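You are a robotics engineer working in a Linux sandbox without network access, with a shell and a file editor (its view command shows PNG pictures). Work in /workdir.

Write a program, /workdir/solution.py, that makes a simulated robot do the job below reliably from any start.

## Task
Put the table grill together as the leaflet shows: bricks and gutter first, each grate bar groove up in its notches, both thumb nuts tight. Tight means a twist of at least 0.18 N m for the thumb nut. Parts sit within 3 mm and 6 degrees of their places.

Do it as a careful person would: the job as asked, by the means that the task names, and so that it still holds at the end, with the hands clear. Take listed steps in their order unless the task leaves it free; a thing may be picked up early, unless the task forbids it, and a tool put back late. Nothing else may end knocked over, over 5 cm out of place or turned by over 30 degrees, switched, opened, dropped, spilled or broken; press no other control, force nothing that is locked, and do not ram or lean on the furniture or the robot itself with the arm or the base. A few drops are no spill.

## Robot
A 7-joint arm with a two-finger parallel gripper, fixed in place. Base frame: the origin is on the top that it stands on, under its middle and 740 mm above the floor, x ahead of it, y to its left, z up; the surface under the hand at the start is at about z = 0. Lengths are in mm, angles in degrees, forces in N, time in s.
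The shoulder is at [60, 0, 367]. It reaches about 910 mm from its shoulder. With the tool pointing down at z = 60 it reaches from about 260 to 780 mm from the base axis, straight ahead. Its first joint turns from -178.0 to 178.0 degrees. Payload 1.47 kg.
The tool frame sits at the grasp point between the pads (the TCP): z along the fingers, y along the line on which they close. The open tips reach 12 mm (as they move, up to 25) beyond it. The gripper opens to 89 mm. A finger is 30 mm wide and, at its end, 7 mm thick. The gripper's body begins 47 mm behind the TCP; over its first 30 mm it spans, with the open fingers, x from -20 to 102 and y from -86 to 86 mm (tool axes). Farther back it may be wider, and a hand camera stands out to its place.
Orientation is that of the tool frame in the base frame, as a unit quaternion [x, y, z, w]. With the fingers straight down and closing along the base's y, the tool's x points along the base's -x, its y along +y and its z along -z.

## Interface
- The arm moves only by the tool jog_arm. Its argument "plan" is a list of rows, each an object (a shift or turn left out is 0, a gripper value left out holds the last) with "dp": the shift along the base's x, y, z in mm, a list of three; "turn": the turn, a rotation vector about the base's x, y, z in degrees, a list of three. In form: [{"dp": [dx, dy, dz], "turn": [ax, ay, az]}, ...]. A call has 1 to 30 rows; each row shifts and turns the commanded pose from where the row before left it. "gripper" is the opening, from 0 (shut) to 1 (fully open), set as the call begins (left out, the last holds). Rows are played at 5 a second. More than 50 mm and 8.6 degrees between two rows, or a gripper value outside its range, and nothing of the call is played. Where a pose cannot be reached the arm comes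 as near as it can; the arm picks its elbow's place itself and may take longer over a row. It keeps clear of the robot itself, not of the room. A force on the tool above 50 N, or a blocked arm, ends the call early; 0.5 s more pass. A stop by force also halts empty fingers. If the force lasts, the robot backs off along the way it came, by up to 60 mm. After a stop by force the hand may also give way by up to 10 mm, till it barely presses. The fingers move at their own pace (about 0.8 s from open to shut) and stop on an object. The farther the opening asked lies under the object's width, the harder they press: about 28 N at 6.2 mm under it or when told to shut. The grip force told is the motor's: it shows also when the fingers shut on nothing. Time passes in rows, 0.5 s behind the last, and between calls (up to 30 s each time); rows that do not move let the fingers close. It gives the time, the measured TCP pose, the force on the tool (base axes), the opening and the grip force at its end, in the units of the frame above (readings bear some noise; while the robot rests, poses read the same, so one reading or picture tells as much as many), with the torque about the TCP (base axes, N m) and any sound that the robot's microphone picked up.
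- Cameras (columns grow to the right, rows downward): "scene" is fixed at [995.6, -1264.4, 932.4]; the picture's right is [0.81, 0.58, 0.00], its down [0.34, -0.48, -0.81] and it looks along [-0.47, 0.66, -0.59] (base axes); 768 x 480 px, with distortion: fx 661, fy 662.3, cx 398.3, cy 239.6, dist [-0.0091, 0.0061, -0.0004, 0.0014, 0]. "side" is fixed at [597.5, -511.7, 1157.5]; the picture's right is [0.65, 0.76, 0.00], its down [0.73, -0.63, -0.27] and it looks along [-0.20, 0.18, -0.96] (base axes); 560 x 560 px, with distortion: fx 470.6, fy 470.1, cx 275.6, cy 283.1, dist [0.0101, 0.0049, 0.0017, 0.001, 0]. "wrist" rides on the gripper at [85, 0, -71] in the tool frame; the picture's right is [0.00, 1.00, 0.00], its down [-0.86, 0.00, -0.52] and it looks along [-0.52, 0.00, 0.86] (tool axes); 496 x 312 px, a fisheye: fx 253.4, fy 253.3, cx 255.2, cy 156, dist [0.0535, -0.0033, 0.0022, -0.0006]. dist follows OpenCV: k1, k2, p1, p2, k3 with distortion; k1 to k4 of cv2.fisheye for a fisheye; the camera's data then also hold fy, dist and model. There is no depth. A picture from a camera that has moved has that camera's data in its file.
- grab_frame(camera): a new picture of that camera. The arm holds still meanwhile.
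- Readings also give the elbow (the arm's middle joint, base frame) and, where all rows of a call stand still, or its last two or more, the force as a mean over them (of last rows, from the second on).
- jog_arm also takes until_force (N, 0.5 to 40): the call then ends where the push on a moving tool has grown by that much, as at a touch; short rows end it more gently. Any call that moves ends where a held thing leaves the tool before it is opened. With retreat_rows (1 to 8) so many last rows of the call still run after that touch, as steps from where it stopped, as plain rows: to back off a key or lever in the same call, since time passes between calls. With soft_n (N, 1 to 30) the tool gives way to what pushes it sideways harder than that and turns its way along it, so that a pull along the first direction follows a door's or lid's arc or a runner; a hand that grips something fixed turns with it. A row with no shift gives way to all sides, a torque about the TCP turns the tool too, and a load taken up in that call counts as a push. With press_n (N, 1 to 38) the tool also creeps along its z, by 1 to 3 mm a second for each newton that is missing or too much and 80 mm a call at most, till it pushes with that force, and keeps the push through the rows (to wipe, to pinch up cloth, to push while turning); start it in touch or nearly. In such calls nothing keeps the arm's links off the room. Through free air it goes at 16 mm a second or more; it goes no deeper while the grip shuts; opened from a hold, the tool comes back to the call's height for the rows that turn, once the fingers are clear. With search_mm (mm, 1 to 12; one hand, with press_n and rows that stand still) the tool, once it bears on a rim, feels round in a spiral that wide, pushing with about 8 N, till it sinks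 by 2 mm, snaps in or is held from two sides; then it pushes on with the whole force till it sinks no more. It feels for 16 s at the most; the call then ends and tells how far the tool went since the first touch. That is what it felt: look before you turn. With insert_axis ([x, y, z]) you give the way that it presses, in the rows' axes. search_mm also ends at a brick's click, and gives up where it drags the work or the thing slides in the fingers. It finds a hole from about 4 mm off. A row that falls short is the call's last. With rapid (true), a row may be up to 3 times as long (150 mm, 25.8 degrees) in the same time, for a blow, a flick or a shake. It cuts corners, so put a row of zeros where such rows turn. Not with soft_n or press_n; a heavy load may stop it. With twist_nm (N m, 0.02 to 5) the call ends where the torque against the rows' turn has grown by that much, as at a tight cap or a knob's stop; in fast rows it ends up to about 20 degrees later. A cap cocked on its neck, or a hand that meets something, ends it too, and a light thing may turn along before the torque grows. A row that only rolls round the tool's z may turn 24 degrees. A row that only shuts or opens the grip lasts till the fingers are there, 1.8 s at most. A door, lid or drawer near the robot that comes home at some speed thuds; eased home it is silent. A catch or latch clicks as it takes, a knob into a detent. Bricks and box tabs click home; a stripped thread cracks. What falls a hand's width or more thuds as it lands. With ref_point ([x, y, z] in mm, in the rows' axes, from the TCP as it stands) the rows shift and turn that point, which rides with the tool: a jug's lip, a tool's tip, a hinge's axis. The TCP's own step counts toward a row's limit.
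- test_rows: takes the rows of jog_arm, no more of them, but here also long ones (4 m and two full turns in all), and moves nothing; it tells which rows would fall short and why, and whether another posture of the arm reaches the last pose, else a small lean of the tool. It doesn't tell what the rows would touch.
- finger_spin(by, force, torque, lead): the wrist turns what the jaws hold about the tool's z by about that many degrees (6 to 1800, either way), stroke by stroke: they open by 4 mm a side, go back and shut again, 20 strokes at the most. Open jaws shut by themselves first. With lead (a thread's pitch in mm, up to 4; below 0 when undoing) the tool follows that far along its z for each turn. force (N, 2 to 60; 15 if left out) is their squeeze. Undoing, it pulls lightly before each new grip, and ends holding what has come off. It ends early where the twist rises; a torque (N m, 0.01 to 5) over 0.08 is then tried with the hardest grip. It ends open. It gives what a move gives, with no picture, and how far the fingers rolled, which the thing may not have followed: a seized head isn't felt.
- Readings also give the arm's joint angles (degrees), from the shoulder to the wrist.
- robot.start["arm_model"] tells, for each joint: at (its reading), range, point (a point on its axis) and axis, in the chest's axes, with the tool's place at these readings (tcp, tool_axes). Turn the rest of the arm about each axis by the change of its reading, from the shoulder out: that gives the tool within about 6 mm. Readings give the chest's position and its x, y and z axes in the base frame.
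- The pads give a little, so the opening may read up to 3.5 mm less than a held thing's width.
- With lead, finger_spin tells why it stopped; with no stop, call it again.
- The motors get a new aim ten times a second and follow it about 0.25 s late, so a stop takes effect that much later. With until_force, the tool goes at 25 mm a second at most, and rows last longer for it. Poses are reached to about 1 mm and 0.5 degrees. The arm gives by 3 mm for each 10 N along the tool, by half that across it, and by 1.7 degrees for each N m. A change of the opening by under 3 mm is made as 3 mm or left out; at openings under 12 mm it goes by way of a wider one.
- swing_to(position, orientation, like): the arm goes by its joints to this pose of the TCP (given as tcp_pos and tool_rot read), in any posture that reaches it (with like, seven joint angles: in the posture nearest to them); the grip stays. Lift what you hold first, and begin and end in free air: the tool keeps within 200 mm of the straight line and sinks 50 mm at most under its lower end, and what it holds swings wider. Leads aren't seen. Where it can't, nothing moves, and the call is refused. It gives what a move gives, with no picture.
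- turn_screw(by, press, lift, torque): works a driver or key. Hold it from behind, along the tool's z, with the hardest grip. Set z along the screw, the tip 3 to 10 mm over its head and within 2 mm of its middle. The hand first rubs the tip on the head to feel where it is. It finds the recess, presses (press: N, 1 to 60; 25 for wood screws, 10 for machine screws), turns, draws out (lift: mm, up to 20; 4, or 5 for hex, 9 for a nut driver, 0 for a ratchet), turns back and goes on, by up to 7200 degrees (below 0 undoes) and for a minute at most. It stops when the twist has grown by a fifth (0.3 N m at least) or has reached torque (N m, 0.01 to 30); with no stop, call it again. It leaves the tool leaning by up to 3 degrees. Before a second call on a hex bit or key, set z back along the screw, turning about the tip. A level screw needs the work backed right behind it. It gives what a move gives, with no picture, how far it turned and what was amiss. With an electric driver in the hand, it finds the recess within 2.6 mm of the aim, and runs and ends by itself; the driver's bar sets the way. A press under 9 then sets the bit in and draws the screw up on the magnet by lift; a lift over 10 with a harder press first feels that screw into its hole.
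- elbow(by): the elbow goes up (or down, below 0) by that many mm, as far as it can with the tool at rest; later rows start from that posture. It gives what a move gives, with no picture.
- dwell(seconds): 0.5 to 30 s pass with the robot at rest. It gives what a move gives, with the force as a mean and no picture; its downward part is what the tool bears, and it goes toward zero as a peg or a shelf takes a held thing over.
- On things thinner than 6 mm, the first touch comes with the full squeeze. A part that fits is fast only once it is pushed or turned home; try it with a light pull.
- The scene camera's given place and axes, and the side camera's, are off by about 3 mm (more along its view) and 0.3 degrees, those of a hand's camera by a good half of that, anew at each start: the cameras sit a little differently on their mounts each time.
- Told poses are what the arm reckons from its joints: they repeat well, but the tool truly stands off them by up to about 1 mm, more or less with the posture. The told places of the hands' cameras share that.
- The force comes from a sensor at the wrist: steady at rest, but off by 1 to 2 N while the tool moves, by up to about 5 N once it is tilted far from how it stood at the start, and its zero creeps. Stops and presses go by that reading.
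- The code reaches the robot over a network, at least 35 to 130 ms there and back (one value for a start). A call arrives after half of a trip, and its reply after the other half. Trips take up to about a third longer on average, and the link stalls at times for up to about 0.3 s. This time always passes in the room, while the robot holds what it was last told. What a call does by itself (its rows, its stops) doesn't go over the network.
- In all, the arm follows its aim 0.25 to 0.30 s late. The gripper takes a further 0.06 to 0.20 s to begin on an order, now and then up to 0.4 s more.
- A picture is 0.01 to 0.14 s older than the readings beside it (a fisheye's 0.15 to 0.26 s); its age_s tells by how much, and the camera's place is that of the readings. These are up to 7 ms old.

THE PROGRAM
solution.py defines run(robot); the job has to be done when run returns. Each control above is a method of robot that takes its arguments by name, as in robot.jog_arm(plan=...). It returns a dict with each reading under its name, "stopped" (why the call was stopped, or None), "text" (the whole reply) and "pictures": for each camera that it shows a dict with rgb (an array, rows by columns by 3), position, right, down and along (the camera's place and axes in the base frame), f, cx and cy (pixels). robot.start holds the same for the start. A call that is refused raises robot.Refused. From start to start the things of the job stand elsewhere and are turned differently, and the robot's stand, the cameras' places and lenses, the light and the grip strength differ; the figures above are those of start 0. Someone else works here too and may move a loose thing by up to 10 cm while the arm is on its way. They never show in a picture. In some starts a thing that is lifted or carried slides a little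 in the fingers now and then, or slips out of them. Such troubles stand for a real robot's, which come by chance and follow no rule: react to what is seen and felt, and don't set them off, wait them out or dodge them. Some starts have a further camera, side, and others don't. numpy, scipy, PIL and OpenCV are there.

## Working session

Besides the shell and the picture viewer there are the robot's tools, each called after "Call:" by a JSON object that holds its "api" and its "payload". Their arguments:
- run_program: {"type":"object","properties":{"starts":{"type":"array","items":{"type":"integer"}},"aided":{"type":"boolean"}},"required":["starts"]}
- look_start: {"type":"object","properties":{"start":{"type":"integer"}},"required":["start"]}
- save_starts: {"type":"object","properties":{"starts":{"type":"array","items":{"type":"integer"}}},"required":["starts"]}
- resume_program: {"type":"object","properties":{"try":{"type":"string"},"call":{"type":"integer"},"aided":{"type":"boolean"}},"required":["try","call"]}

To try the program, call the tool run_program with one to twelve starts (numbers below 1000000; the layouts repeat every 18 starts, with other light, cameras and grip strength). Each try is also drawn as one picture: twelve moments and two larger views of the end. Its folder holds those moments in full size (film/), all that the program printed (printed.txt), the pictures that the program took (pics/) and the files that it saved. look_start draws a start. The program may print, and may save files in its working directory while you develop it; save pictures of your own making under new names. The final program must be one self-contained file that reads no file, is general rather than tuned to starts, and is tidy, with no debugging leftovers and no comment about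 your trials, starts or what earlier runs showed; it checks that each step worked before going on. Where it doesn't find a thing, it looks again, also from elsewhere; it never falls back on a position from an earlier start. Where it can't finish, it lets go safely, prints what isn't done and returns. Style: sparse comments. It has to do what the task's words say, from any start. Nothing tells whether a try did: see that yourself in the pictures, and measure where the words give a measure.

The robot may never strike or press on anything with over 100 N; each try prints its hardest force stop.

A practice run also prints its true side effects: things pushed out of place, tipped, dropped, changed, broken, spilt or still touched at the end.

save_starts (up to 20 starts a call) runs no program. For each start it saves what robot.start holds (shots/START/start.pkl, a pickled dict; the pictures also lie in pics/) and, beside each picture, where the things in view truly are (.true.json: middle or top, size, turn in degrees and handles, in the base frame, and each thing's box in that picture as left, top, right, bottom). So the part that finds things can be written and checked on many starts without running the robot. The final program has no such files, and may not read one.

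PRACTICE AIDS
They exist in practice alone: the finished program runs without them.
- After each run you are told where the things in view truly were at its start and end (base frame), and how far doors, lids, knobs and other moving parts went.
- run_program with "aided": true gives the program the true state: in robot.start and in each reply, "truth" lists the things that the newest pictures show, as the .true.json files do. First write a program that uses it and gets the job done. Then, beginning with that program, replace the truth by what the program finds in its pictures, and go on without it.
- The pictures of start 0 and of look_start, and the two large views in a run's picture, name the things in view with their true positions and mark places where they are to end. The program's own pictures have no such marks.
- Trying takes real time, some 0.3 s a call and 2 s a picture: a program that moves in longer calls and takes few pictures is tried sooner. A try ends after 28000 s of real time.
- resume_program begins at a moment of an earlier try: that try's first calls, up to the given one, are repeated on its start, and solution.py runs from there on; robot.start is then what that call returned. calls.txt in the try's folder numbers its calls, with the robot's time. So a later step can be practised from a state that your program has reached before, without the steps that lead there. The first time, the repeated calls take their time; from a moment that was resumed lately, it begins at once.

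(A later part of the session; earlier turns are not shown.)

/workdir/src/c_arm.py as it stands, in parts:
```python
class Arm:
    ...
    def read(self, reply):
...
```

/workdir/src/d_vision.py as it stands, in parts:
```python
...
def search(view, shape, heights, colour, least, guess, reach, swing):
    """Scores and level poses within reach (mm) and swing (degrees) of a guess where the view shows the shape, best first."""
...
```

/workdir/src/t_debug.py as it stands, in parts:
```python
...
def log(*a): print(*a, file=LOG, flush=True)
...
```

View /workdir/v/a.png

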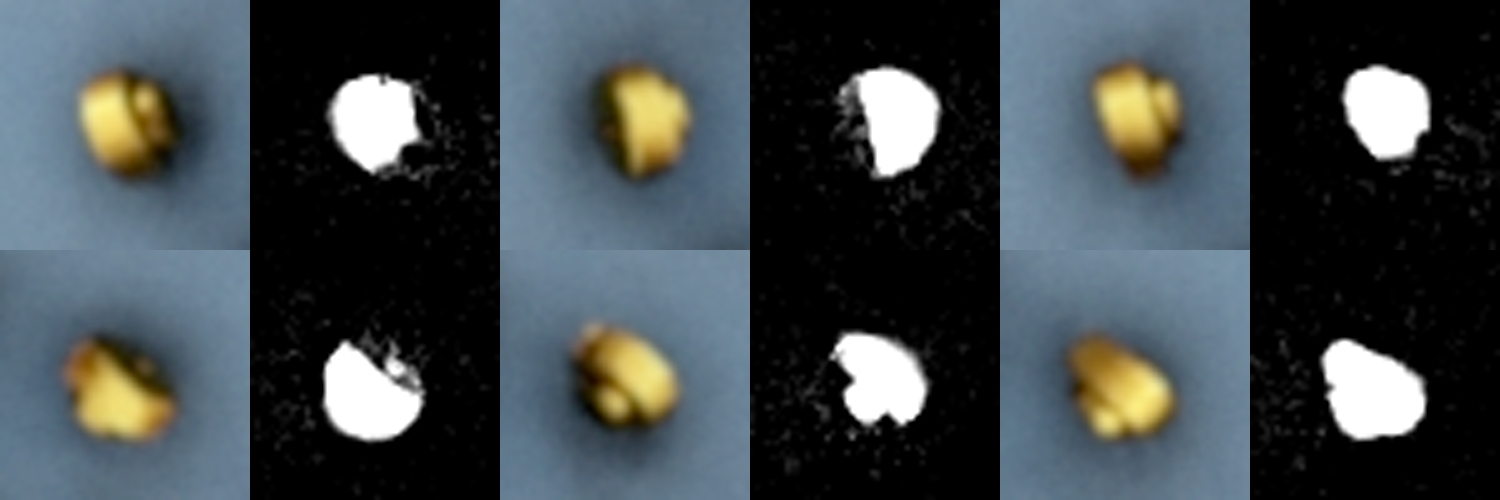

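```bash
cd /workdir && grep -h 'SIGHT thumb nut True' runs/04*/log.txt runs/03*/log.txt | awk '{for(i=1;i<=NF;i++) if($i=="tilt") t=$(i+1); print int(t/20)*20}' | sort -n | uniq -c | tr '\n' ';'; echo; grep PREPARED runs/046_start76/log.txt; python - <<'E'
import re
L=open('runs/046_start76/log.txt').read().split('\n')
tr=[]
for i,l in enumerate(L):
    if 'TRY' in l: tr.append(re.search(r'uvz \[(.*?)\] rot \[(.*?)\]',l).groups())
    if 'INHAND' in l: print(l.strip(), '|', [re.sub(r' at .*','',x.strip()) for x in L[i-1:i+3] if 'refine' in x])
    if 'LOWER' in l: print('   ',l.strip(),'first',tr[0][0],'last',tr[-1][0],tr[-1][1].split()[-1]);tr=[]
    if 'Traceback' in l: break
E
```

```text
     98 0;      4 20;      4 40;     10 60;     26 80;      1 100;      5 140;     10 160;     40 180;
PREPARED call 24 [-0.68  1.4  -1.4  -0.06  0.01  0.12] [0, 0, 0, 0, 0, 0, 0]
INHAND firebrick 0 lifted | ['refine firebrick share 0.87 change [-0.28  0.24 -0.15 -0.01 -0.02 -0.01]', 'refine box share 0.75 change [ 0.25  0.18  0.   -0.    0.    0.01]']
    LOWER True 1 first 0.09 0.24 0.18 last 0.09 0.24 0.18 0.26
INHAND firebrick 0 lifted | ['refine firebrick share 0.95 change [-0.6   0.54 -0.79 -0.03  0.07  0.18]', 'refine box share 0.60 change [ 0.16 -0.09  0.   -0.    0.   -0.09]']
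    LOWER True 1 first 0.63 0.34 0.69 last 0.63 0.34 0.69 -0.15
INHAND firebrick 0 lifted | ['refine firebrick share 0.94 change [-0.41  0.35 -0.37 -0.02  0.14  0.09]', 'refine box share 0.64 change [ 0.29  0.17  0.   -0.   -0.    0.01]']
    LOWER True 1 first  0.39 -0.02  0.22 last  0.39 -0.02  0.22 0.17
INHAND fat gutter 0 lifted | ['refine box share 0.66 change [-0.53  0.63  0.    0.    0.   -0.07]']
    LOWER True 14 first -0.48 -0.21  9.8  last  1.39 -0.56  4.7  0.01
INHAND notched rail 0 lifted | ['refine notched rail share 0.65 change [-0.    0.28  0.21 -0.16 -0.04 -0.26]', 'refine box share 0.70 change [-0.05  0.58  0.   -0.    0.   -0.  ]']
    LOWER False 68 first  0.12 -0.14 20.61 last -0.71 -0.37 31.91 1.32
    LOWER False 62 first -0.03 -0.36 24.49 last -0.32 -0.24 22.69 0.14
INHAND notched rail 0 lifted | ['refine notched rail share 0.64 change [ 0.    0.31 -0.21 -0.01 -0.02 -0.21]', 'refine box share 0.71 change [ 0.04  0.48  0.    0.    0.   -0.05]']
    LOWER True 1 first 0.6  0.32 0.34 last 0.6  0.32 0.34 -0.06
INHAND notched rail 0 lifted | ['refine notched rail share 0.65 change [-0.    0.18 -0.57 -0.07 -0.06  0.06]', 'refine box share 0.72 change [-0.01  0.24  0.   -0.    0.    0.1 ]']
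    LOWER True 1 first  0.03 -0.18  0.7  last  0.03 -0.18  0.7  -0.02
INHAND grate bar 0 lifted | ['refine box share 0.74 change [ 0.14  0.01 -0.   -0.    0.    0.  ]']
    LOWER True 14 first -0.12  0.17  3.5  last 0.39 1.44 2.3  -0.15
INHAND grate bar 0 lifted | ['refine box share 0.76 change [ 0.3  -0.35 -0.   -0.    0.    0.  ]']
    LOWER False 53 first -0.17 -0.45  5.51 last 0.06 1.14 9.41 -0.07
    LOWER True 1 first -0.6   0.05  3.8  last -0.6   0.05  3.8  -0.04
INHAND grate bar 0 lifted | ['refine box share 0.72 change [ 0.5  -0.17 -0.   -0.    0.   -0.04]']
    LOWER True 2 first 0.31 0.13 5.61 last 0.03 0.36 0.01 0.23
INHAND grate bar 0 lifted | ['refine box share 0.71 change [ 0.42 -0.12 -0.    0.    0.    0.04]']
    LOWER True 3 first -0.06  0.19  5.82 last  0.6  -0.37  0.12 0.13
INHAND grate bar 0 lifted | ['refine box share 0.63 change [ 0.18  0.07  0.    0.    0.   -0.06]']
    LOWER True 3 first  0.1  -0.14  6.63 last  0.2  -0.15  0.43 0.08
INHAND grate bar 0 lifted | ['refine box share 0.69 change [0.35 0.26 0.   0.   0.   0.03]']
    LOWER True 1 first -0.07  0.04 -0.07 last -0.07  0.04 -0.07 -0.01
INHAND grate bar 0 lifted | ['refine box share 0.69 change [ 0.23  0.51  0.    0.    0.   -0.04]']
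    LOWER True 3 first -0.04  0.04  5.84 last  0.05 -0.07 -0.06 0.3
INHAND grate bar 0 lifted | ['refine box share 0.58 change [ 0.22 -0.06  0.    0.    0.   -0.02]']
    LOWER True 59 first  0.24 -0.53  8.95 last  1.2  -1.11  2.65 -0.07
INHAND grate bar 0 lifted | ['refine box share 0.62 change [-0.11  0.02  0.    0.    0.   -0.03]']
    LOWER True 12 first  0.35 -0.43  6.46 last  1.   -1.09  0.16 0.05
INHAND wind shield 0 lifted | ['refine box share 0.58 change [-0.21 -0.4   0.    0.    0.    0.14]']
    LOWER True 5 first  0.31 -0.06 35.04 last 0.84 0.1  0.44 0.12
INHAND handle 0 lifted | ['refine handle share 0.79 change [-0.23  0.28 -0.81 -0.01 -0.02  0.18]', 'refine box share 0.70 change [ 0.85 -0.39  0.    0.    0.   -0.2 ]']
    LOWER True 1 first -0.12  0.05  0.79 last -0.12  0.05  0.79 0.28
INHAND handle 0 lifted | ['refine handle share 0.83 change [-0.88  0.18 -0.9  -0.01  0.06  0.16]', 'refine box share 0.57 change [-0.1  -0.26 -0.    0.   -0.   -0.13]']
    LOWER True 2 first -0.26  0.05 11.38 last -0.09 -0.37  0.98 -0.12
INHAND thumb nut 0 lifted | ['refine thumb nut share 0.87 change [-0.    0.37 -0.8  -0.01 -0.02 -0.01]', 'refine box share 0.63 change [ 0.47 -0.13 -0.    0.   -0.    0.  ]']
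    LOWER True 1 first  0.03 -0.14  6.68 last  0.03 -0.14  6.68 0.11
```

```bash
cd /workdir; ls; wc -l src/*.py; cat mk.sh mkf.sh
```

```text
ba.py
base.py
bench.pkl
bench.py
bench_old.pkl
bias.py
boxF.pkl
boxfit.pkl
boxfit_old.pkl
cal.pkl
cand.pkl
cand.py
cp.py
dbox.py
dd.py
dev.py
dimfit.py
disc.pkl
disc2.pkl
dr.py
e1.py
e2.py
e3.py
e4.py
e5.py
ed.py
ev.py
fg.py
final_032.py
fp.py
geo.py
ghosts.pkl
ghosts.py
he0.npy
hr.py
ih.py
ih2.py
ins.py
lean.py
lean2.py
lg.py
mk.sh
mkf.sh
mkx.sh
mont.py
ms.py
mv.py
nv.py
off.py
pics
pl.py
rect.py
reg.py
rs.py
runs
sc.log
sc.pkl
sc.py
sc_old.pkl
se.pkl
se.py
se.txt
seg.py
shots
sl.pkl
sl.py
slides.py
sm.py
sn.py
solution.py
sq.py
sr.py
src
src_old020
src_old023
src_old025
src_old027
src_old028
src_old030
src_old031
src_old032
src_old037
src_old038
src_old044
st.py
start0
sv.py
t.py
t2.py
t3.py
tg.py
tg2.py
tgt.npy
tr.py
up.py
v
v1.py
vd.py
vw.py
x.py
   184 src/a_geometry.py
   305 src/b_models.py
   126 src/c_arm.py
   224 src/d_vision.py
   290 src/d_wfallen.py
   743 src/e_job.py
    14 src/f_run.py
    23 src/p_drag.py
   190 src/t_debug.py
    16 src/t_survey.py
     8 src/x1.py
  2123 total
#!/bin/bash
# mk.sh upto [resume state]
cd /workdir; cat src/[a-g]_*.py src/t_debug.py > solution.py; echo "UPTO=$1; RESUME='$2'; $3" >> solution.py; python -c "import ast;ast.parse(open('solution.py').read())"
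#!/bin/bash
cd /workdir; cat src/[a-g]_*.py > solution.py; python -c "import ast;ast.parse(open('solution.py').read())"; wc solution.py
```

```bash
cd /workdir; cat src/a_geometry.py src/b_models.py src/c_arm.py
```

```text
"""Assembles the table grill, guided by the wrist camera and the wrist's force sensor."""
import contextlib
import copy
import functools
import itertools
from dataclasses import dataclass
from typing import Callable

import cv2
import numpy as np
from scipy.spatial.transform import Rotation

inv = np.linalg.inv
norm = np.linalg.norm
CORNERS = np.array(list(itertools.product((-1, 1), repeat=3)))


class Trouble(Exception):
    """A step cannot be done."""


class Lost(Trouble):
    """The held part has left the fingers."""


class UpsideDown(Trouble):
    """The held nut has missed its thread."""


class Barred(Trouble):
    """The arm has no way to a pose."""


# Poses are 4 x 4 matrices, in mm and degrees.

def rigid(position, rotation):
    pose = np.tile(np.eye(4), np.shape(rotation)[:-2] + (1, 1))
    pose[..., :3, :3], pose[..., :3, 3] = rotation, position
    return pose


def frame(x=0.0, y=0.0, z=0.0, yaw=0.0, pitch=0.0, roll=0.0):
    return rigid((x, y, z), Rotation.from_euler("ZYX", (yaw, pitch, roll), degrees=True).as_matrix())


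def downward(x, y, z, yaw, pitch=0.0, roll=0.0):
    """Tool pose with its camera side toward yaw; pitch swings the fingers to that side."""
    return frame(x, y, z, yaw, roll=180) @ frame(pitch=pitch, roll=roll)


def from_vector(vector):
    return rigid(vector[..., :3], Rotation.from_rotvec(vector[..., 3:], degrees=True).as_matrix())


def to_vector(pose):
    return np.r_[pose[:3, 3], Rotation.from_matrix(pose[:3, :3]).as_rotvec(degrees=True)]


def difference(start, end):
    """Shift and turn from one pose to another, along the base's axes."""
    return to_vector(rigid(end[:3, 3] - start[:3, 3], end[:3, :3] @ start[:3, :3].T))


def apply(pose, points):
    return np.asarray(points, float) @ pose[:3, :3].T + pose[:3, 3]


def raised(pose, height):
    return frame(z=height) @ pose


def shift(length, bearing):
    return frame(*apply(frame(yaw=bearing), (length, 0, 0)))


def heading(pose):
    return np.degrees(np.arctan2(pose[1, 0], pose[0, 0]))


def tilt(pose):
    return np.degrees(np.arccos(np.clip(pose[2, 2], -1, 1)))


def unit(vectors):
    return vectors / (norm(vectors, axis=-1, keepdims=True) + 1e-9)


def wrap(angle):
    return (angle + 180) % 360 - 180


def cuboids(*rows, mirror=""):
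    """Cuboids from rows (x0, x1, y0, y1, z0, z1), with their mirror images in the named axes."""
    boxes = np.array(rows, float).reshape(-1, 3, 2)
    for axis in map("xyz".index, mirror):
        images = boxes.copy()
        images[:, axis] = -boxes[:, axis, ::-1]
        boxes = np.unique(np.vstack([boxes, images]), axis=0)
    return boxes


def distance(points, boxes):
    """Signed distance of each point from a union of cuboids."""
    out = np.abs(points[:, None] - boxes.mean(2)) - np.diff(boxes)[..., 0] / 2
    return (norm(np.maximum(out, 0), axis=2) + np.minimum(out.max(2), 0)).min(1)


def blocked(points, eye, boxes):
    """Which points are hidden from the eye by the cuboids."""
    rays = eye - points
    rays[np.abs(rays) < 1e-6] = 1e-6
    cuts = (boxes + (0.06, -0.06) - points[:, None, :, None]) / rays[:, None, :, None]
    enter, leave = cuts.min(3).max(2), cuts.max(3).min(2)
    return ((leave > enter) & (leave > 0) & (enter < 1)).any(1)


def line(start, end, step=2.5):
    """Rows of (point, direction) along a straight edge."""
    start, span = np.array(start, float), np.subtract(end, start)
    count = max(2, round(norm(span) / step))
    points = start + span * (np.arange(count)[:, None] + 0.5) / count
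    return np.c_[points, np.tile(span / norm(span), (count, 1))]


def circle(x, z, radius, count):
    angles = np.linspace(0, 2 * np.pi, count, endpoint=False)
    cos, sin, zero = np.cos(angles), np.sin(angles), np.zeros(count)
    return np.c_[x + radius * cos, radius * sin, z + zero, -sin, cos, zero]


def outline(boxes, step=2.5):
    """Rows of (point, direction) along the convex edges of a union of cuboids."""
    rows = []
    for box, axis, (i, j) in itertools.product(boxes, range(3), itertools.product((0, 1), repeat=2)):
        if box[axis, 1] - box[axis, 0] < 5:
            continue
        b, c = (axis + 1) % 3, (axis + 2) % 3
        ends = np.zeros((2, 3))
        ends[:, axis], ends[:, b], ends[:, c] = box[axis], box[b, i], box[c, j]
        edge = line(*ends, step)
        around = [p * np.eye(3)[b] + q * np.eye(3)[c] for p in (-0.1, 0.1) for q in (-0.1, 0.1)]
        filled = sum(distance(edge[:, :3] + shift, boxes) < 0 for shift in around)
        rows.append(edge[filled == 1])
    return np.vstack(rows)


class Shape:
    """A solid of cuboids and the edges that pictures show of it; `core` is what hides those."""

    def __init__(self, solid, edges=None, core=None):
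        self.solid = solid
        self.core = solid if core is None else core
        self.edges = edges
        self.footprint = (self.core if self.core.any() else solid) * [[1], [1], [0]] + [[0, 0], [0, 0], [-99, 99]]
        self.skin = np.vstack([outline(solid, 5)[:, :3], solid.mean(2)])
        self.bounds = np.stack([solid[:, :, 0].min(0), solid[:, :, 1].max(0)], 1)[None]
        self.corners = np.array(list(itertools.product(*self.bounds[0])))

    def showing(self, edges):
        other = copy.copy(self)
        other.edges = edges
        return other

    def bottom(self, pose):
        return apply(pose, self.skin)[:, 2].min()

    def cover(self):
        """Points that lie within the shape as seen from above, and points just around it."""
        x, y = np.meshgrid(*(np.arange(low - 10, high + 10.1, 2) for low, high in self.bounds[0, :2]))
        points = np.c_[x.ravel(), y.ravel(), np.zeros(x.size)]
        depth = distance(points, self.footprint)
        return points[depth < -0.9], points[(depth > 3.9) & (depth < 10)]


def gap(shape, pose, other, other_pose, limit=15.0):
    """Distance between two shapes, up to the limit."""
    least = limit
    for a, b, between in ((shape, other, inv(other_pose) @ pose), (other, shape, inv(pose) @ other_pose)):
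        points = apply(between, a.skin)
        points = points[distance(points, b.bounds) < limit]
        if len(points):
            least = min(least, distance(points, b.solid).min())
    return least


FULL_OPENING = 88.8
STRAIGHTEST_ELBOW = 35
CAMERA_PLACE = (85, 0, -71)
WRIST = (0, 0, -270)


def tips(opening):
    """How far the finger tips stand beyond the TCP."""
    return np.sqrt(55 ** 2 - (opening / 2 - 9) ** 2) - 29.9


@functools.cache
def hand(opening):
    y, z = opening / 2, tips(opening)
    fingers = cuboids((-15.5, 15.5, y, y + 7, z - 38, z), (-8.5, 8.5, y, y + 13.5, z - 38, z - 8),
                      (-15, 15, y + 1, y + 18, z - 53, z - 38), (-14.5, 14.5, y / 2, y + 33, z - 68, z - 50),
                      (-7, 7, y + 26, y + 53, z - 90, z - 62), (-24, 33, -53, 53, -110, -47), mirror="y")
    rest = cuboids((-58, -30, -18, 18, -122, -80), (66, 114, -16, 16, -102, -64), (-40, 66, -45, 45, -180, -100))
    return Shape(np.vstack([fingers, rest]), core=fingers + (-1.5, 1.5))


def firebox():
    """x runs from ear to ear and y toward the back wall; the origin is on the table."""
    body = cuboids((126.3, 130, -85, 85, 26, 78), (126.3, 130, -85, -69, 78, 100), (126.3, 130, -61, 21, 78, 100),
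                   (126.3, 130, 29, 85, 78, 100), (-126.3, 126.3, 81, 85, 26, 100), (-126.3, 126.3, -85, -81, 26, 74),
                   (-126.3, 126.3, -81, 81, 26, 29.5), (130, 178, -50, 50, 73, 76),
                   (-120.5, 120.5, 28.2, 30.7, 29.5, 35), (-120.5, 120.5, -30.7, -28.2, 29.5, 35),
                   (38.3, 40.9, -28.2, 28.2, 29.5, 35), (118, 120.5, -28.2, 28.2, 29.5, 35),
                   (100, 124, -132.8, -85, 43, 46), (121.2, 124, -130, -101.8, 46, 58),
                   (100, 124, -132.8, -130, 46, 58), (100, 124, -101.8, -99, 46, 58),
                   (96.5, 111.2, 90, 92.5, 62, 96), (111.2, 114.4, 85, 92.5, 62, 99.5), mirror="x")
    pegs = cuboids((161, 167, -3, 3, 76, 116), (161.5, 166.5, 32.5, 37.5, 76, 89), mirror="xy")
    return Shape(np.vstack([body, pegs]), outline(body, 4))


def rail():
    teeth = [(x - 6, x + 6, -3, 3, 20, 29) for x in (0, 30, 60, 90)]
    solid = cuboids((-125, 125, -3, 3, 0, 14), (-135, 135, -3, 3, 14, 20), (114, 135, -3, 3, 20, 29), *teeth,
                    mirror="x")
    return Shape(solid, outline(solid))


def block(length, width, height):
    solid = cuboids((-length / 2, length / 2, -width / 2, width / 2, 0, height))
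    return Shape(solid, outline(solid))


def rack(*rows):
    solid = cuboids(*rows, mirror="xy")
    return Shape(solid, outline(solid, 4))


def handle():
    shape = block(110, 24, 24)
    shape.edges = np.vstack([shape.edges] + [circle(x, 24, 3.65, 10) for x in (-35, 0, 35)])
    return shape


def nut():
    solid = cuboids((-13, 13, -5, 5, 4, 16), (-5, 5, -13, 13, 4, 16), (-10.5, 10.5, -10.5, 10.5, 4, 16),
                    (-7, 7, -7, 7, 0, 4))
    core = cuboids((-12, 12, -4, 4, 4, 16), (-4, 4, -12, 12, 4, 16), (-9, 9, -9, 9, 4, 16), (-5.5, 5.5, -5.5, 5.5, 0, 4))
    return Shape(solid, np.vstack([circle(0, 16, 13, 32), circle(0, 16, 3.5, 12)]), core)


def gutter():
    solid = cuboids((-120, 120, -13, 13, 0, 1.5), (-120, 120, 10.5, 13, 0, 22), (117.5, 120, -13, 13, 0, 22),
                    mirror="xy")
    filled = block(240, 26, 22)
    return Shape(solid, filled.edges, core=filled.solid)


def shield():
    solid = cuboids((-110, 110, -1.5, 1.5, 0, 80), (-110, 110, -4, 4, 80, 88))
    caps = np.vstack([circle(x, 85, 3.3, 20) for x in (-106.3, 106.3)])
    rim = [line((-106, y, 85), (106, y, 85)) for y in (-3.3, 3.3)] + [caps[np.abs(caps[:, 0]) > 107.5]]
    return Shape(solid, np.vstack(rim), core=cuboids((-109, 109, -1.5, 1.5, 0, 80), (-107, 107, -3, 3, 80, 85)))


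def bar():
    solid = cuboids((-95, 95, -8, 8, 0, 16), (-41, 41, -3, 3, -5, 0))
    core = cuboids((-95, 95, -8, 8, 0, 8), (-95, 95, 7, 8, 8, 16), mirror="y")
    edges = outline(solid[:1])
    grooves = [line((x, 0, 9), (x, y, 16), 1.5) for x in (-95, 95) for y in (-6.2, 6.2)]
    return Shape(solid, np.vstack([edges[(edges[:, 4] == 0) | (edges[:, 2] == 0)], *grooves]), core)


def ramp(value, low, high):
    return np.clip((value - low) / (high - low), 0, 1)


def yellowish(red, green, blue):
    return ramp((green - blue) / (green + blue), 0.02, 0.06)


def creamy(red, green, blue):
    return yellowish(red, green, blue) * ramp(red, 70, 140)


def golden(red, green, blue):
    return ramp((green - blue) / (green + blue), 0.1, 0.2)


def brassy(red, green, blue):
    return ramp((green - blue) / (green + blue) - (red - green) / (red + green), 0.04, 0.16) * ramp(green, 35, 65)


def reddish(red, green, blue):
    return ramp((red - green) / (red + green), 0.02, 0.07) * ramp((red - blue) / (red + blue), 0, 0.04)


def dark(red, green, blue):
    return 1 - blue / 255


def silvery(red, green, blue):
    return ramp(np.abs((red - blue) / (red + blue) + 0.02), 0.11, 0.05) * ramp(red, 40, 200)


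class Grip:
    """Where the shut finger tips meet on a part. `pose` is the tool's to the part, `held` the part's to the tool.

    A grip with a `lie` is given in that frame, and is meant for a part that has fallen.
    """

    def __init__(self, width, spare, tip, yaw=0, pitch=0, roll=0, cost=0, lie=None):
        base, aside = np.eye(4) if lie is None else lie, 1.5 * np.sign(tip[1]) * (yaw == 0)
        self.pose = base @ frame(y=aside) @ downward(*tip, yaw, pitch, roll) @ frame(z=-tips(width))
        self.held = frame(z=tips(width)) @ inv(base @ downward(*tip, yaw, pitch))
        self.width, self.opening, self.release = width, min(round(width + spare, 1), 88), width + min(spare, 7)
        self.cost, self.lie = cost, lie


def tugs(width, places, sides=(0,)):
    return [Grip(width, 10, (x, y, 4 + 15.5 * np.sin(np.radians(pitch))), pitch=pitch, cost=pitch / 10 + abs(x) / 40)
            for x in places for y in sides for pitch in (0, 30, 60)]


def teeth_grips():
    """Grips by which a leaning or flat rail can be taken up and held upright."""
    grips = [Grip(72, 10, (0, 0, 21.4), yaw, lie=np.eye(4)) for yaw in (90, -90)]
    for yaw, pitch in itertools.product((90, -90), (25, 32, 40)):
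        angle = np.radians(pitch)
        y, z = 15.5 * np.cos(angle) - 2, 20.7 + 5 * np.tan(angle) - 15.5 * np.sin(angle)
        grips.append(Grip(72, 8, (0, y * np.sign(yaw), z), yaw, -pitch, lie=np.eye(4)))
    return grips


@dataclass(eq=False)
class Kind:
    """A sort of part. Its frame is at the middle of its underside, with x along its length."""

    name: str
    shape: Shape
    levels: tuple  # heights of the edges to search for
    colour: Callable
    merit: float  # what the search's score and the share of matching edges have to reach together
    rest: float  # height at which it waits
    seats: list  # poses in the firebox's frame
    entry: float  # it can catch from this far above its seat
    slack: float  # and is past all catches at this height
    grips: list
    tugs: list = ()  # grips for drawing it out from under something
    turns: tuple = (0, 180)
    play: tuple = ()  # how far it may sit off in the fingers, along and about the tool's axes
    hollows: range = ()  # places along its length where its top is hollow
    marks: np.ndarray = None  # edges that tell which side is up
    blanks: np.ndarray = None  # lines beside those that show no edge
    rescues: list = ()  # grips by which it goes from a fall straight to its seat
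    reversible: bool = False
    teeth: float = 0  # how much of its height is not solid

    @property
    def size(self):
        return self.shape.bounds[0, :, 1] * (2, 2, 1)

    def middle(self, pose):
        return apply(pose, (0, 0, self.size[2] / 2))

    def rolled(self, pose, angle):
        axis = frame(z=(self.size[2] - self.teeth) / 2)
        return pose @ axis @ frame(roll=angle) @ inv(axis)

    def twins(self, pose):
        """The poses, turned about its upright axis, in which it looks the same as in this one."""
        return [pose @ frame(yaw=yaw) for yaw in self.turns]

    def lies(self):
        """For each way to lay it down, the frame at the middle of what is then its underside, and its size there."""
        turns, (low, high) = Rotation.create_group("O").as_matrix().round(), self.shape.bounds[0].T
        return [(rigid((low + high) / 2, turn) @ frame(z=-size[2] / 2), size)
                for turn, size in zip(turns, (high - low) @ np.abs(turns))]

    def topside(self, pose):
        """The lie that is nearest to level in this pose, with x along its length, and its size."""
        return min(((lie, size) for lie, size in self.lies if size[0] >= size[1]), key=lambda each: tilt(pose @ each[0]))

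    def grounded(self, pose):
        """The pose, laid flat if it all but lies on the table."""
        lie, size = self.topside(pose)
        side = pose @ lie
        if apply(side, CORNERS * size * (0.5, 0.5, 0))[:, 2].max() < (2.5 if size[0] > 50 else 6):
            return frame(*side[:2, 3], 0, heading(side)) @ inv(lie)
        return pose

    def fetching_grips(self):
        grips = []
        for lie, (length, width, height) in self.lies:
            leans = ((0, 0), (20, 0), (40, 0), (0, -20), (0, 20))
            for share, (pitch, roll), (depth, spare) in itertools.product((0, -0.15, 0.15, -0.3, 0.3), leans,
                                                                          ((14, 16), (14, 10), (9, 10))):
                z = max(height - depth, 1.2) + 15.5 * np.sin(np.radians(pitch))
                cost = abs(share) * length / 10 + (pitch + 3 * abs(roll)) / 20 + (30 - depth - spare) / 4
                if width < 78:
                    grips.append(Grip(width, spare + abs(roll) * depth / 30, (share * length, 0, z), 0, pitch, roll,
                                      cost + (width > length), lie))
        return grips

    def grips_from_above(self, pose, slope, limit=np.inf):
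        """The fetching grips below this cost for the side that is up, if that slopes by less than this."""
        lie, _ = self.topside(pose)
        return [grip for grip in self.fetching_grips
                if tilt(pose @ lie) < slope and grip.cost < limit and tilt(inv(lie) @ grip.lie) < 1]

    def by_side(self, grips):
        """The grips that are meant for it standing upright, and those for when its wrong side is up."""
        return ([grip for grip in grips if tilt(grip.lie) < 1],
                [grip for grip in grips if 1 < tilt(grip.lie) < (179 if self.reversible else 181)])

    def tipping_grips(self):
        """Grips that hold it both lying and stood on its end."""
        return [Grip(width, spare, (min(12, length / 2 - 13), 0, max(13, height - 6)), 0, 50, 0, (22 - spare) / 5, lie)
                for lie, (length, width, height) in self.lies if width < 78 and length > 1.5 * height
                for spare in (22, 12)]


class Round(Kind):
    """A nut: it stands on its hub, lies on its top or stands on its rim."""

    upright, inverted, on_rim = np.eye(4), frame(z=16, roll=180), frame(13, 0, 8, pitch=-90)

    def fetching_grips(self):
        holds = [(self.upright, 0, 0, 4), (self.upright, 0, 0, 9), (self.upright, 20, 0, 9), (self.upright, 40, 0, 11),
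                 (self.inverted, 0, 0, 2), (self.inverted, 0, 0, 6), (self.on_rim, 0, 0, 9)]
        grips = [Grip(25.5, spare, (x, 0, z), 0, pitch, 0, (16 - spare + pitch / 10 + z) / 4, lie)
                 for lie, pitch, x, z in holds for spare in (16, 9)]
        return grips + [Grip(16, 10, (0, 0, z), 90, cost=z / 3, lie=self.on_rim) for z in (10, 17)]

    def tipping_grips(self):
        return [Grip(25.5, spare, (x, 0, 14.6), 0, 60, 0, (16 - spare) / 4, lie)
                for lie, x in ((self.upright, 4), (self.inverted, 4.5)) for spare in (16, 9)]


@dataclass(eq=False)
class Part:
    kind: Kind
    pose: np.ndarray
    seat: np.ndarray = None
    held: np.ndarray = None
    insertions: int = 0


FIREBOX = firebox()
FIREBOX_TOP = FIREBOX.showing(FIREBOX.edges[FIREBOX.edges[:, 2] > 40])
ROBOT_FOOT = Shape(cuboids((-140, 139, -128, 140, 71, 103)))
RAIL_RACK = rack((-82, 82, -61.5, 61.5, 0, 6), (58, 82, 3.5, 41.5, 6, 25), (58, 82, 48.5, 61.5, 6, 25))
BAR_RACK = rack((56, 74, -150, 150, 0, 12), (-56, 56, 128, 147, 0, 8))
# The fireplace's face and its crank, from the firebox's place along the base's axes.
FIREPLACE = cuboids((-400, 700, 485, 700, 0, 1000), (115, 195, 395, 485, 445, 485))

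BRICK = Kind("firebrick", block(74, 54, 22), (22,), creamy, 1.9, 0,
             [frame(x, 0, 29.5) for x in (0, -79.4, 79.4)], 5.5, 2.8,
             [Grip(54, spare, (0, 0, height), cost=(12 - spare + height - 10) / 4)
              for spare in (12, 7) for height in (10, 14.5)], tugs(54, (0, -20, -35, 20, 35)),
             play=(1, 0.3, 2, 0.1, 0.2, 0.3), reversible=True)
GUTTER = Kind("fat gutter", gutter(), (22,), silvery, 1.8, 0, [frame(0, -116, 46)], 12, 6,
              [Grip(2.5, 10, (0, side * 11.75, 9), roll=roll, cost=abs(roll) / 3)
               for side in (-1, 1) for roll in (0, -5, 5)], tugs(2.5, (-45, -90, 45, 90), (-11.75, 11.75)),
              hollows=range(-104, 105, 8),
              marks=np.vstack([line((-117, y, z), (117, y, z)) for y in (-10.3, 10.3) for z in (1.7, 22)]))
RAIL = Kind("notched rail", rail(), (29, 20), golden, 1.35, 6, [frame(0, y, 64) for y in (-65, 25)], 22, 6,
            [Grip(72, 8, (0, 0, 21.4), yaw=90)], play=(0, 0.3, 2, 0.5, 0.1, 0.5), rescues=teeth_grips(), teeth=9)
BAR = Kind("grate bar", bar(), (16,), silvery, 1.6, 12, [frame(x, -20, 84, 90) for x in range(-105, 106, 30)], 9, 2.5,
           [Grip(16, 10, (0, 0, z), pitch=pitch, cost=pitch / 5) for z, pitch in ((8.5, 0), (10, 15), (12.5, 30))],
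           hollows=range(-87, 88, 6),
           marks=np.vstack([line((-38, y, -5), (38, y, -5)) for y in (-3, 3)]),
           blanks=np.vstack([line((x, y, -5), (1.8 * x, y, -5)) for x in (-46, 46) for y in (-3, 3)]))
SHIELD = Kind("wind shield", shield(), (85,), silvery, 1.85, 6, [frame(0, 87.5, 65)], 35, 6,
              [Grip(8, 14, (x, 0, 70), cost=abs(x) / 4) for x in (0, -30, 30)],
              rescues=[Grip(8, 20, (x, 0, 70), cost=abs(x) / 4, lie=np.eye(4)) for x in (0, -30, 30)])
HANDLE = Kind("handle", handle(), (24,), reddish, 1.9, 0, [frame(x, 0, 76, 90) for x in (-163.5, 163.5)], 40, 6,
              [Grip(24, spare, (0, 0, 9), cost=(14 - spare) / 4) for spare in (14, 7)], tugs(24, (0, -25, -45, 25, 45)),
              play=(1, 0.3, 1, 0.1, 0.2, 0.3), hollows=range(-35, 36, 35), reversible=True)
NUT = Round("thumb nut", nut(), (16,), yellowish, 2.1, 0, [frame(x, 0, 100) for x in (-163.5, 163.5)], 16, 9,
            [Grip(25.5, spare, (0, 0, 4), cost=(13 - spare) / 4) for spare in (13, 8)], tugs(25.5, (-8, 0, 8)),
            tuple(range(0, 360, 30)), play=(0, 0.3, 0.5, 0.1, 0.2, 0.3),
            marks=np.vstack([circle(0, 4, 13, 32), circle(0, 0, 8, 24), circle(0, 0, 3.5, 12)]))
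LEAFLET_ORDER = (BRICK, GUTTER, RAIL, BAR, SHIELD, HANDLE, NUT)


class Arm:
    """The robot's motions. `pose` is where the tool is, `aim` where it was sent, `holding` the width of what it holds."""

    def __init__(self, robot):
        self.robot = robot
        self.model = {key: np.array(value) for key, value in robot.start["arm_model"].items()}
        self.chest = np.array(robot.start["chest position"])
        self.holding = None
        self.barred, self.keep_out = [], None
        self.read(robot.start)
        self.aim = self.pose

    def read(self, reply):
        self.pose = rigid(reply["tcp_pos"], Rotation.from_quat(reply["tool_rot"]).as_matrix())
        self.width = reply["gripper_width"]
        self.force = np.array(reply["ft_force"])
        self.torque = np.array(reply["wrist_torque"])
        self.joints = np.array(reply["joint angles"])
        self.stopped = reply["stopped"] or "out of reach" * ("out of reach" in reply["text"])
        if self.stopped:
            self.aim = self.pose
        if self.holding and ("left the tool" in self.stopped or self.width < self.holding / 2):
            self.holding = None
            raise Lost("a part slipped out of the fingers")

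    def forward(self, joints):
        """The tool's pose at these joint angles, and each joint's axis and a point on it."""
        model, chain, axes, points = self.model, frame(*self.chest), [], []
        for axis, point, turn in zip(model["axis"], model["point"], np.radians(joints - model["at"])):
            axes.append(chain[:3, :3] @ axis)
            points.append(apply(chain, point))
            rotation = cv2.Rodrigues(axis * turn)[0]
            chain = chain @ rigid(point - rotation @ point, rotation)
        return chain @ rigid(model["tcp"], model["tool_axes"].T), np.array(axes), np.array(points)

    def spine(self, joints):
        """Points within the wrist and the forearm."""
        pose, axes, points = self.forward(joints)
        return np.vstack([apply(pose, WRIST), points[4] - np.outer(range(0, 281, 35), axes[4])])

    def is_clear(self, joints):
        return self.keep_out is None or distance(self.spine(joints), self.keep_out).min() > 45

    def posture(self, pose):
        """Joint angles, elbow up and well inside their ranges, that reach the pose; else None."""
        if any(norm(difference(pose, other)) < 20 for other in self.barred):
            return None
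        x, y = pose[:2, 3]
        bearing = np.degrees(np.arctan2(y, x - self.model["point"][0, 0]))
        swivel = 48 * ramp(x, 350, 430) * ramp(y, -130, -50)  # keeps the forearm away from the fireplace
        joints = np.array([bearing - swivel, 15, swivel, 115, 0, 50, wrap(bearing - heading(pose))])
        low, high = (self.model["range"] + (2, -2)).T
        low[3] = STRAIGHTEST_ELBOW
        low[6], high[6] = low[6] + swivel / 3, high[6] - swivel / 3  # near its end the robot would swing the elbow out
        weight = np.array([1, 1, 1, 200, 200, 200])
        for _ in range(30):
            reached, axes, points = self.forward(joints)
            jacobian = np.c_[np.cross(axes, reached[:3, 3] - points), axes].T
            error = difference(reached, pose)
            if np.abs(error).max() < 0.2:
                return joints if self.is_clear(joints) else None
            error[3:] = np.radians(error[3:])
            system = np.vstack([jacobian * weight[:, None], np.diag([5, 5, 60, 5, 15, 5, 5])])
            step = np.degrees(np.linalg.lstsq(system, np.r_[error * weight, np.zeros(7)], rcond=None)[0])
            joints = np.clip(joints + step * min(1, 25 / np.abs(step).max()), low, high)
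        return None

    def leg(self, pose, joints):
        """Goes to the pose by the joints. False if the robot finds no way or is stopped."""
        try:
            reply = self.robot.swing_to(position=pose[:3, 3].tolist(), like=joints.tolist(),
                                        orientation=Rotation.from_matrix(pose[:3, :3]).as_quat().tolist())
        except self.robot.Refused:
            return False
        self.aim = pose
        self.read(reply)
        return not self.stopped

    def swing(self, pose):
        """Goes to the pose through free air: around what it has to keep out of, and in short legs if it must."""
        joints, self.stopped = self.posture(pose), ""
        if joints is None:
            raise Barred("a pose is out of reach")
        way, height = np.linspace(self.joints, joints, 9)[1:-1], min(self.pose[2, 3], pose[2, 3])
        if not all(map(self.is_clear, way)):
            detour = frame(y=-130) @ self.forward(way[3])[0]
            if (between := self.posture(detour)) is not None:
                self.leg(detour, between)
        if self.leg(pose, joints):
            return
        for between in np.linspace(self.joints, joints, 5)[1:-1]:
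            tool = self.forward(between)[0]
            if self.stopped or not self.leg(raised(tool, max(0, height + 40 - tool[2, 3])), between):
                break
        if self.stopped or not self.leg(pose, joints):
            self.barred.append(pose)
            raise Barred("the arm found no way to a pose")

    def move(self, pose, step=30.0, **options):
        """Goes straight to the pose. False if the move was stopped short."""
        start, change, self.aim = self.aim, difference(self.aim, pose), pose
        count = int(np.ceil(max(norm(change[:3]) / step, norm(change[3:]) / 6, 1)))
        rows = [{"dp": (change[:3] / count).tolist(), "turn": (change[3:] / count).tolist()}] * count
        for first in range(0, count, 30):
            self.read(self.robot.jog_arm(plan=rows[first:first + 30], **options))
            if "row's line" in self.stopped:
                done = np.clip(difference(start, self.pose)[:3] @ change[:3] / (change[:3] @ change[:3] + 1e-6), 0, 1)
                self.aim = rigid(start[:3, 3] + done * change[:3], from_vector(done * change)[:3, :3] @ start[:3, :3])
            if self.stopped:
                return False
        return True

    def move_to_height(self, height, step=30.0, **options):
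        return self.move(raised(self.aim, height - self.aim[2, 3]), step, **options)

    def wait(self, rows=2, **options):
        self.read(self.robot.jog_arm(plan=[{"dp": [0, 0, 0]}] * rows, **options))

    def grip(self, opening):
        self.holding = None
        self.wait(3, gripper=min(1.0, opening / FULL_OPENING))

    def picture(self):
        return self.robot.grab_frame(camera="wrist")["pictures"]["wrist"]
```

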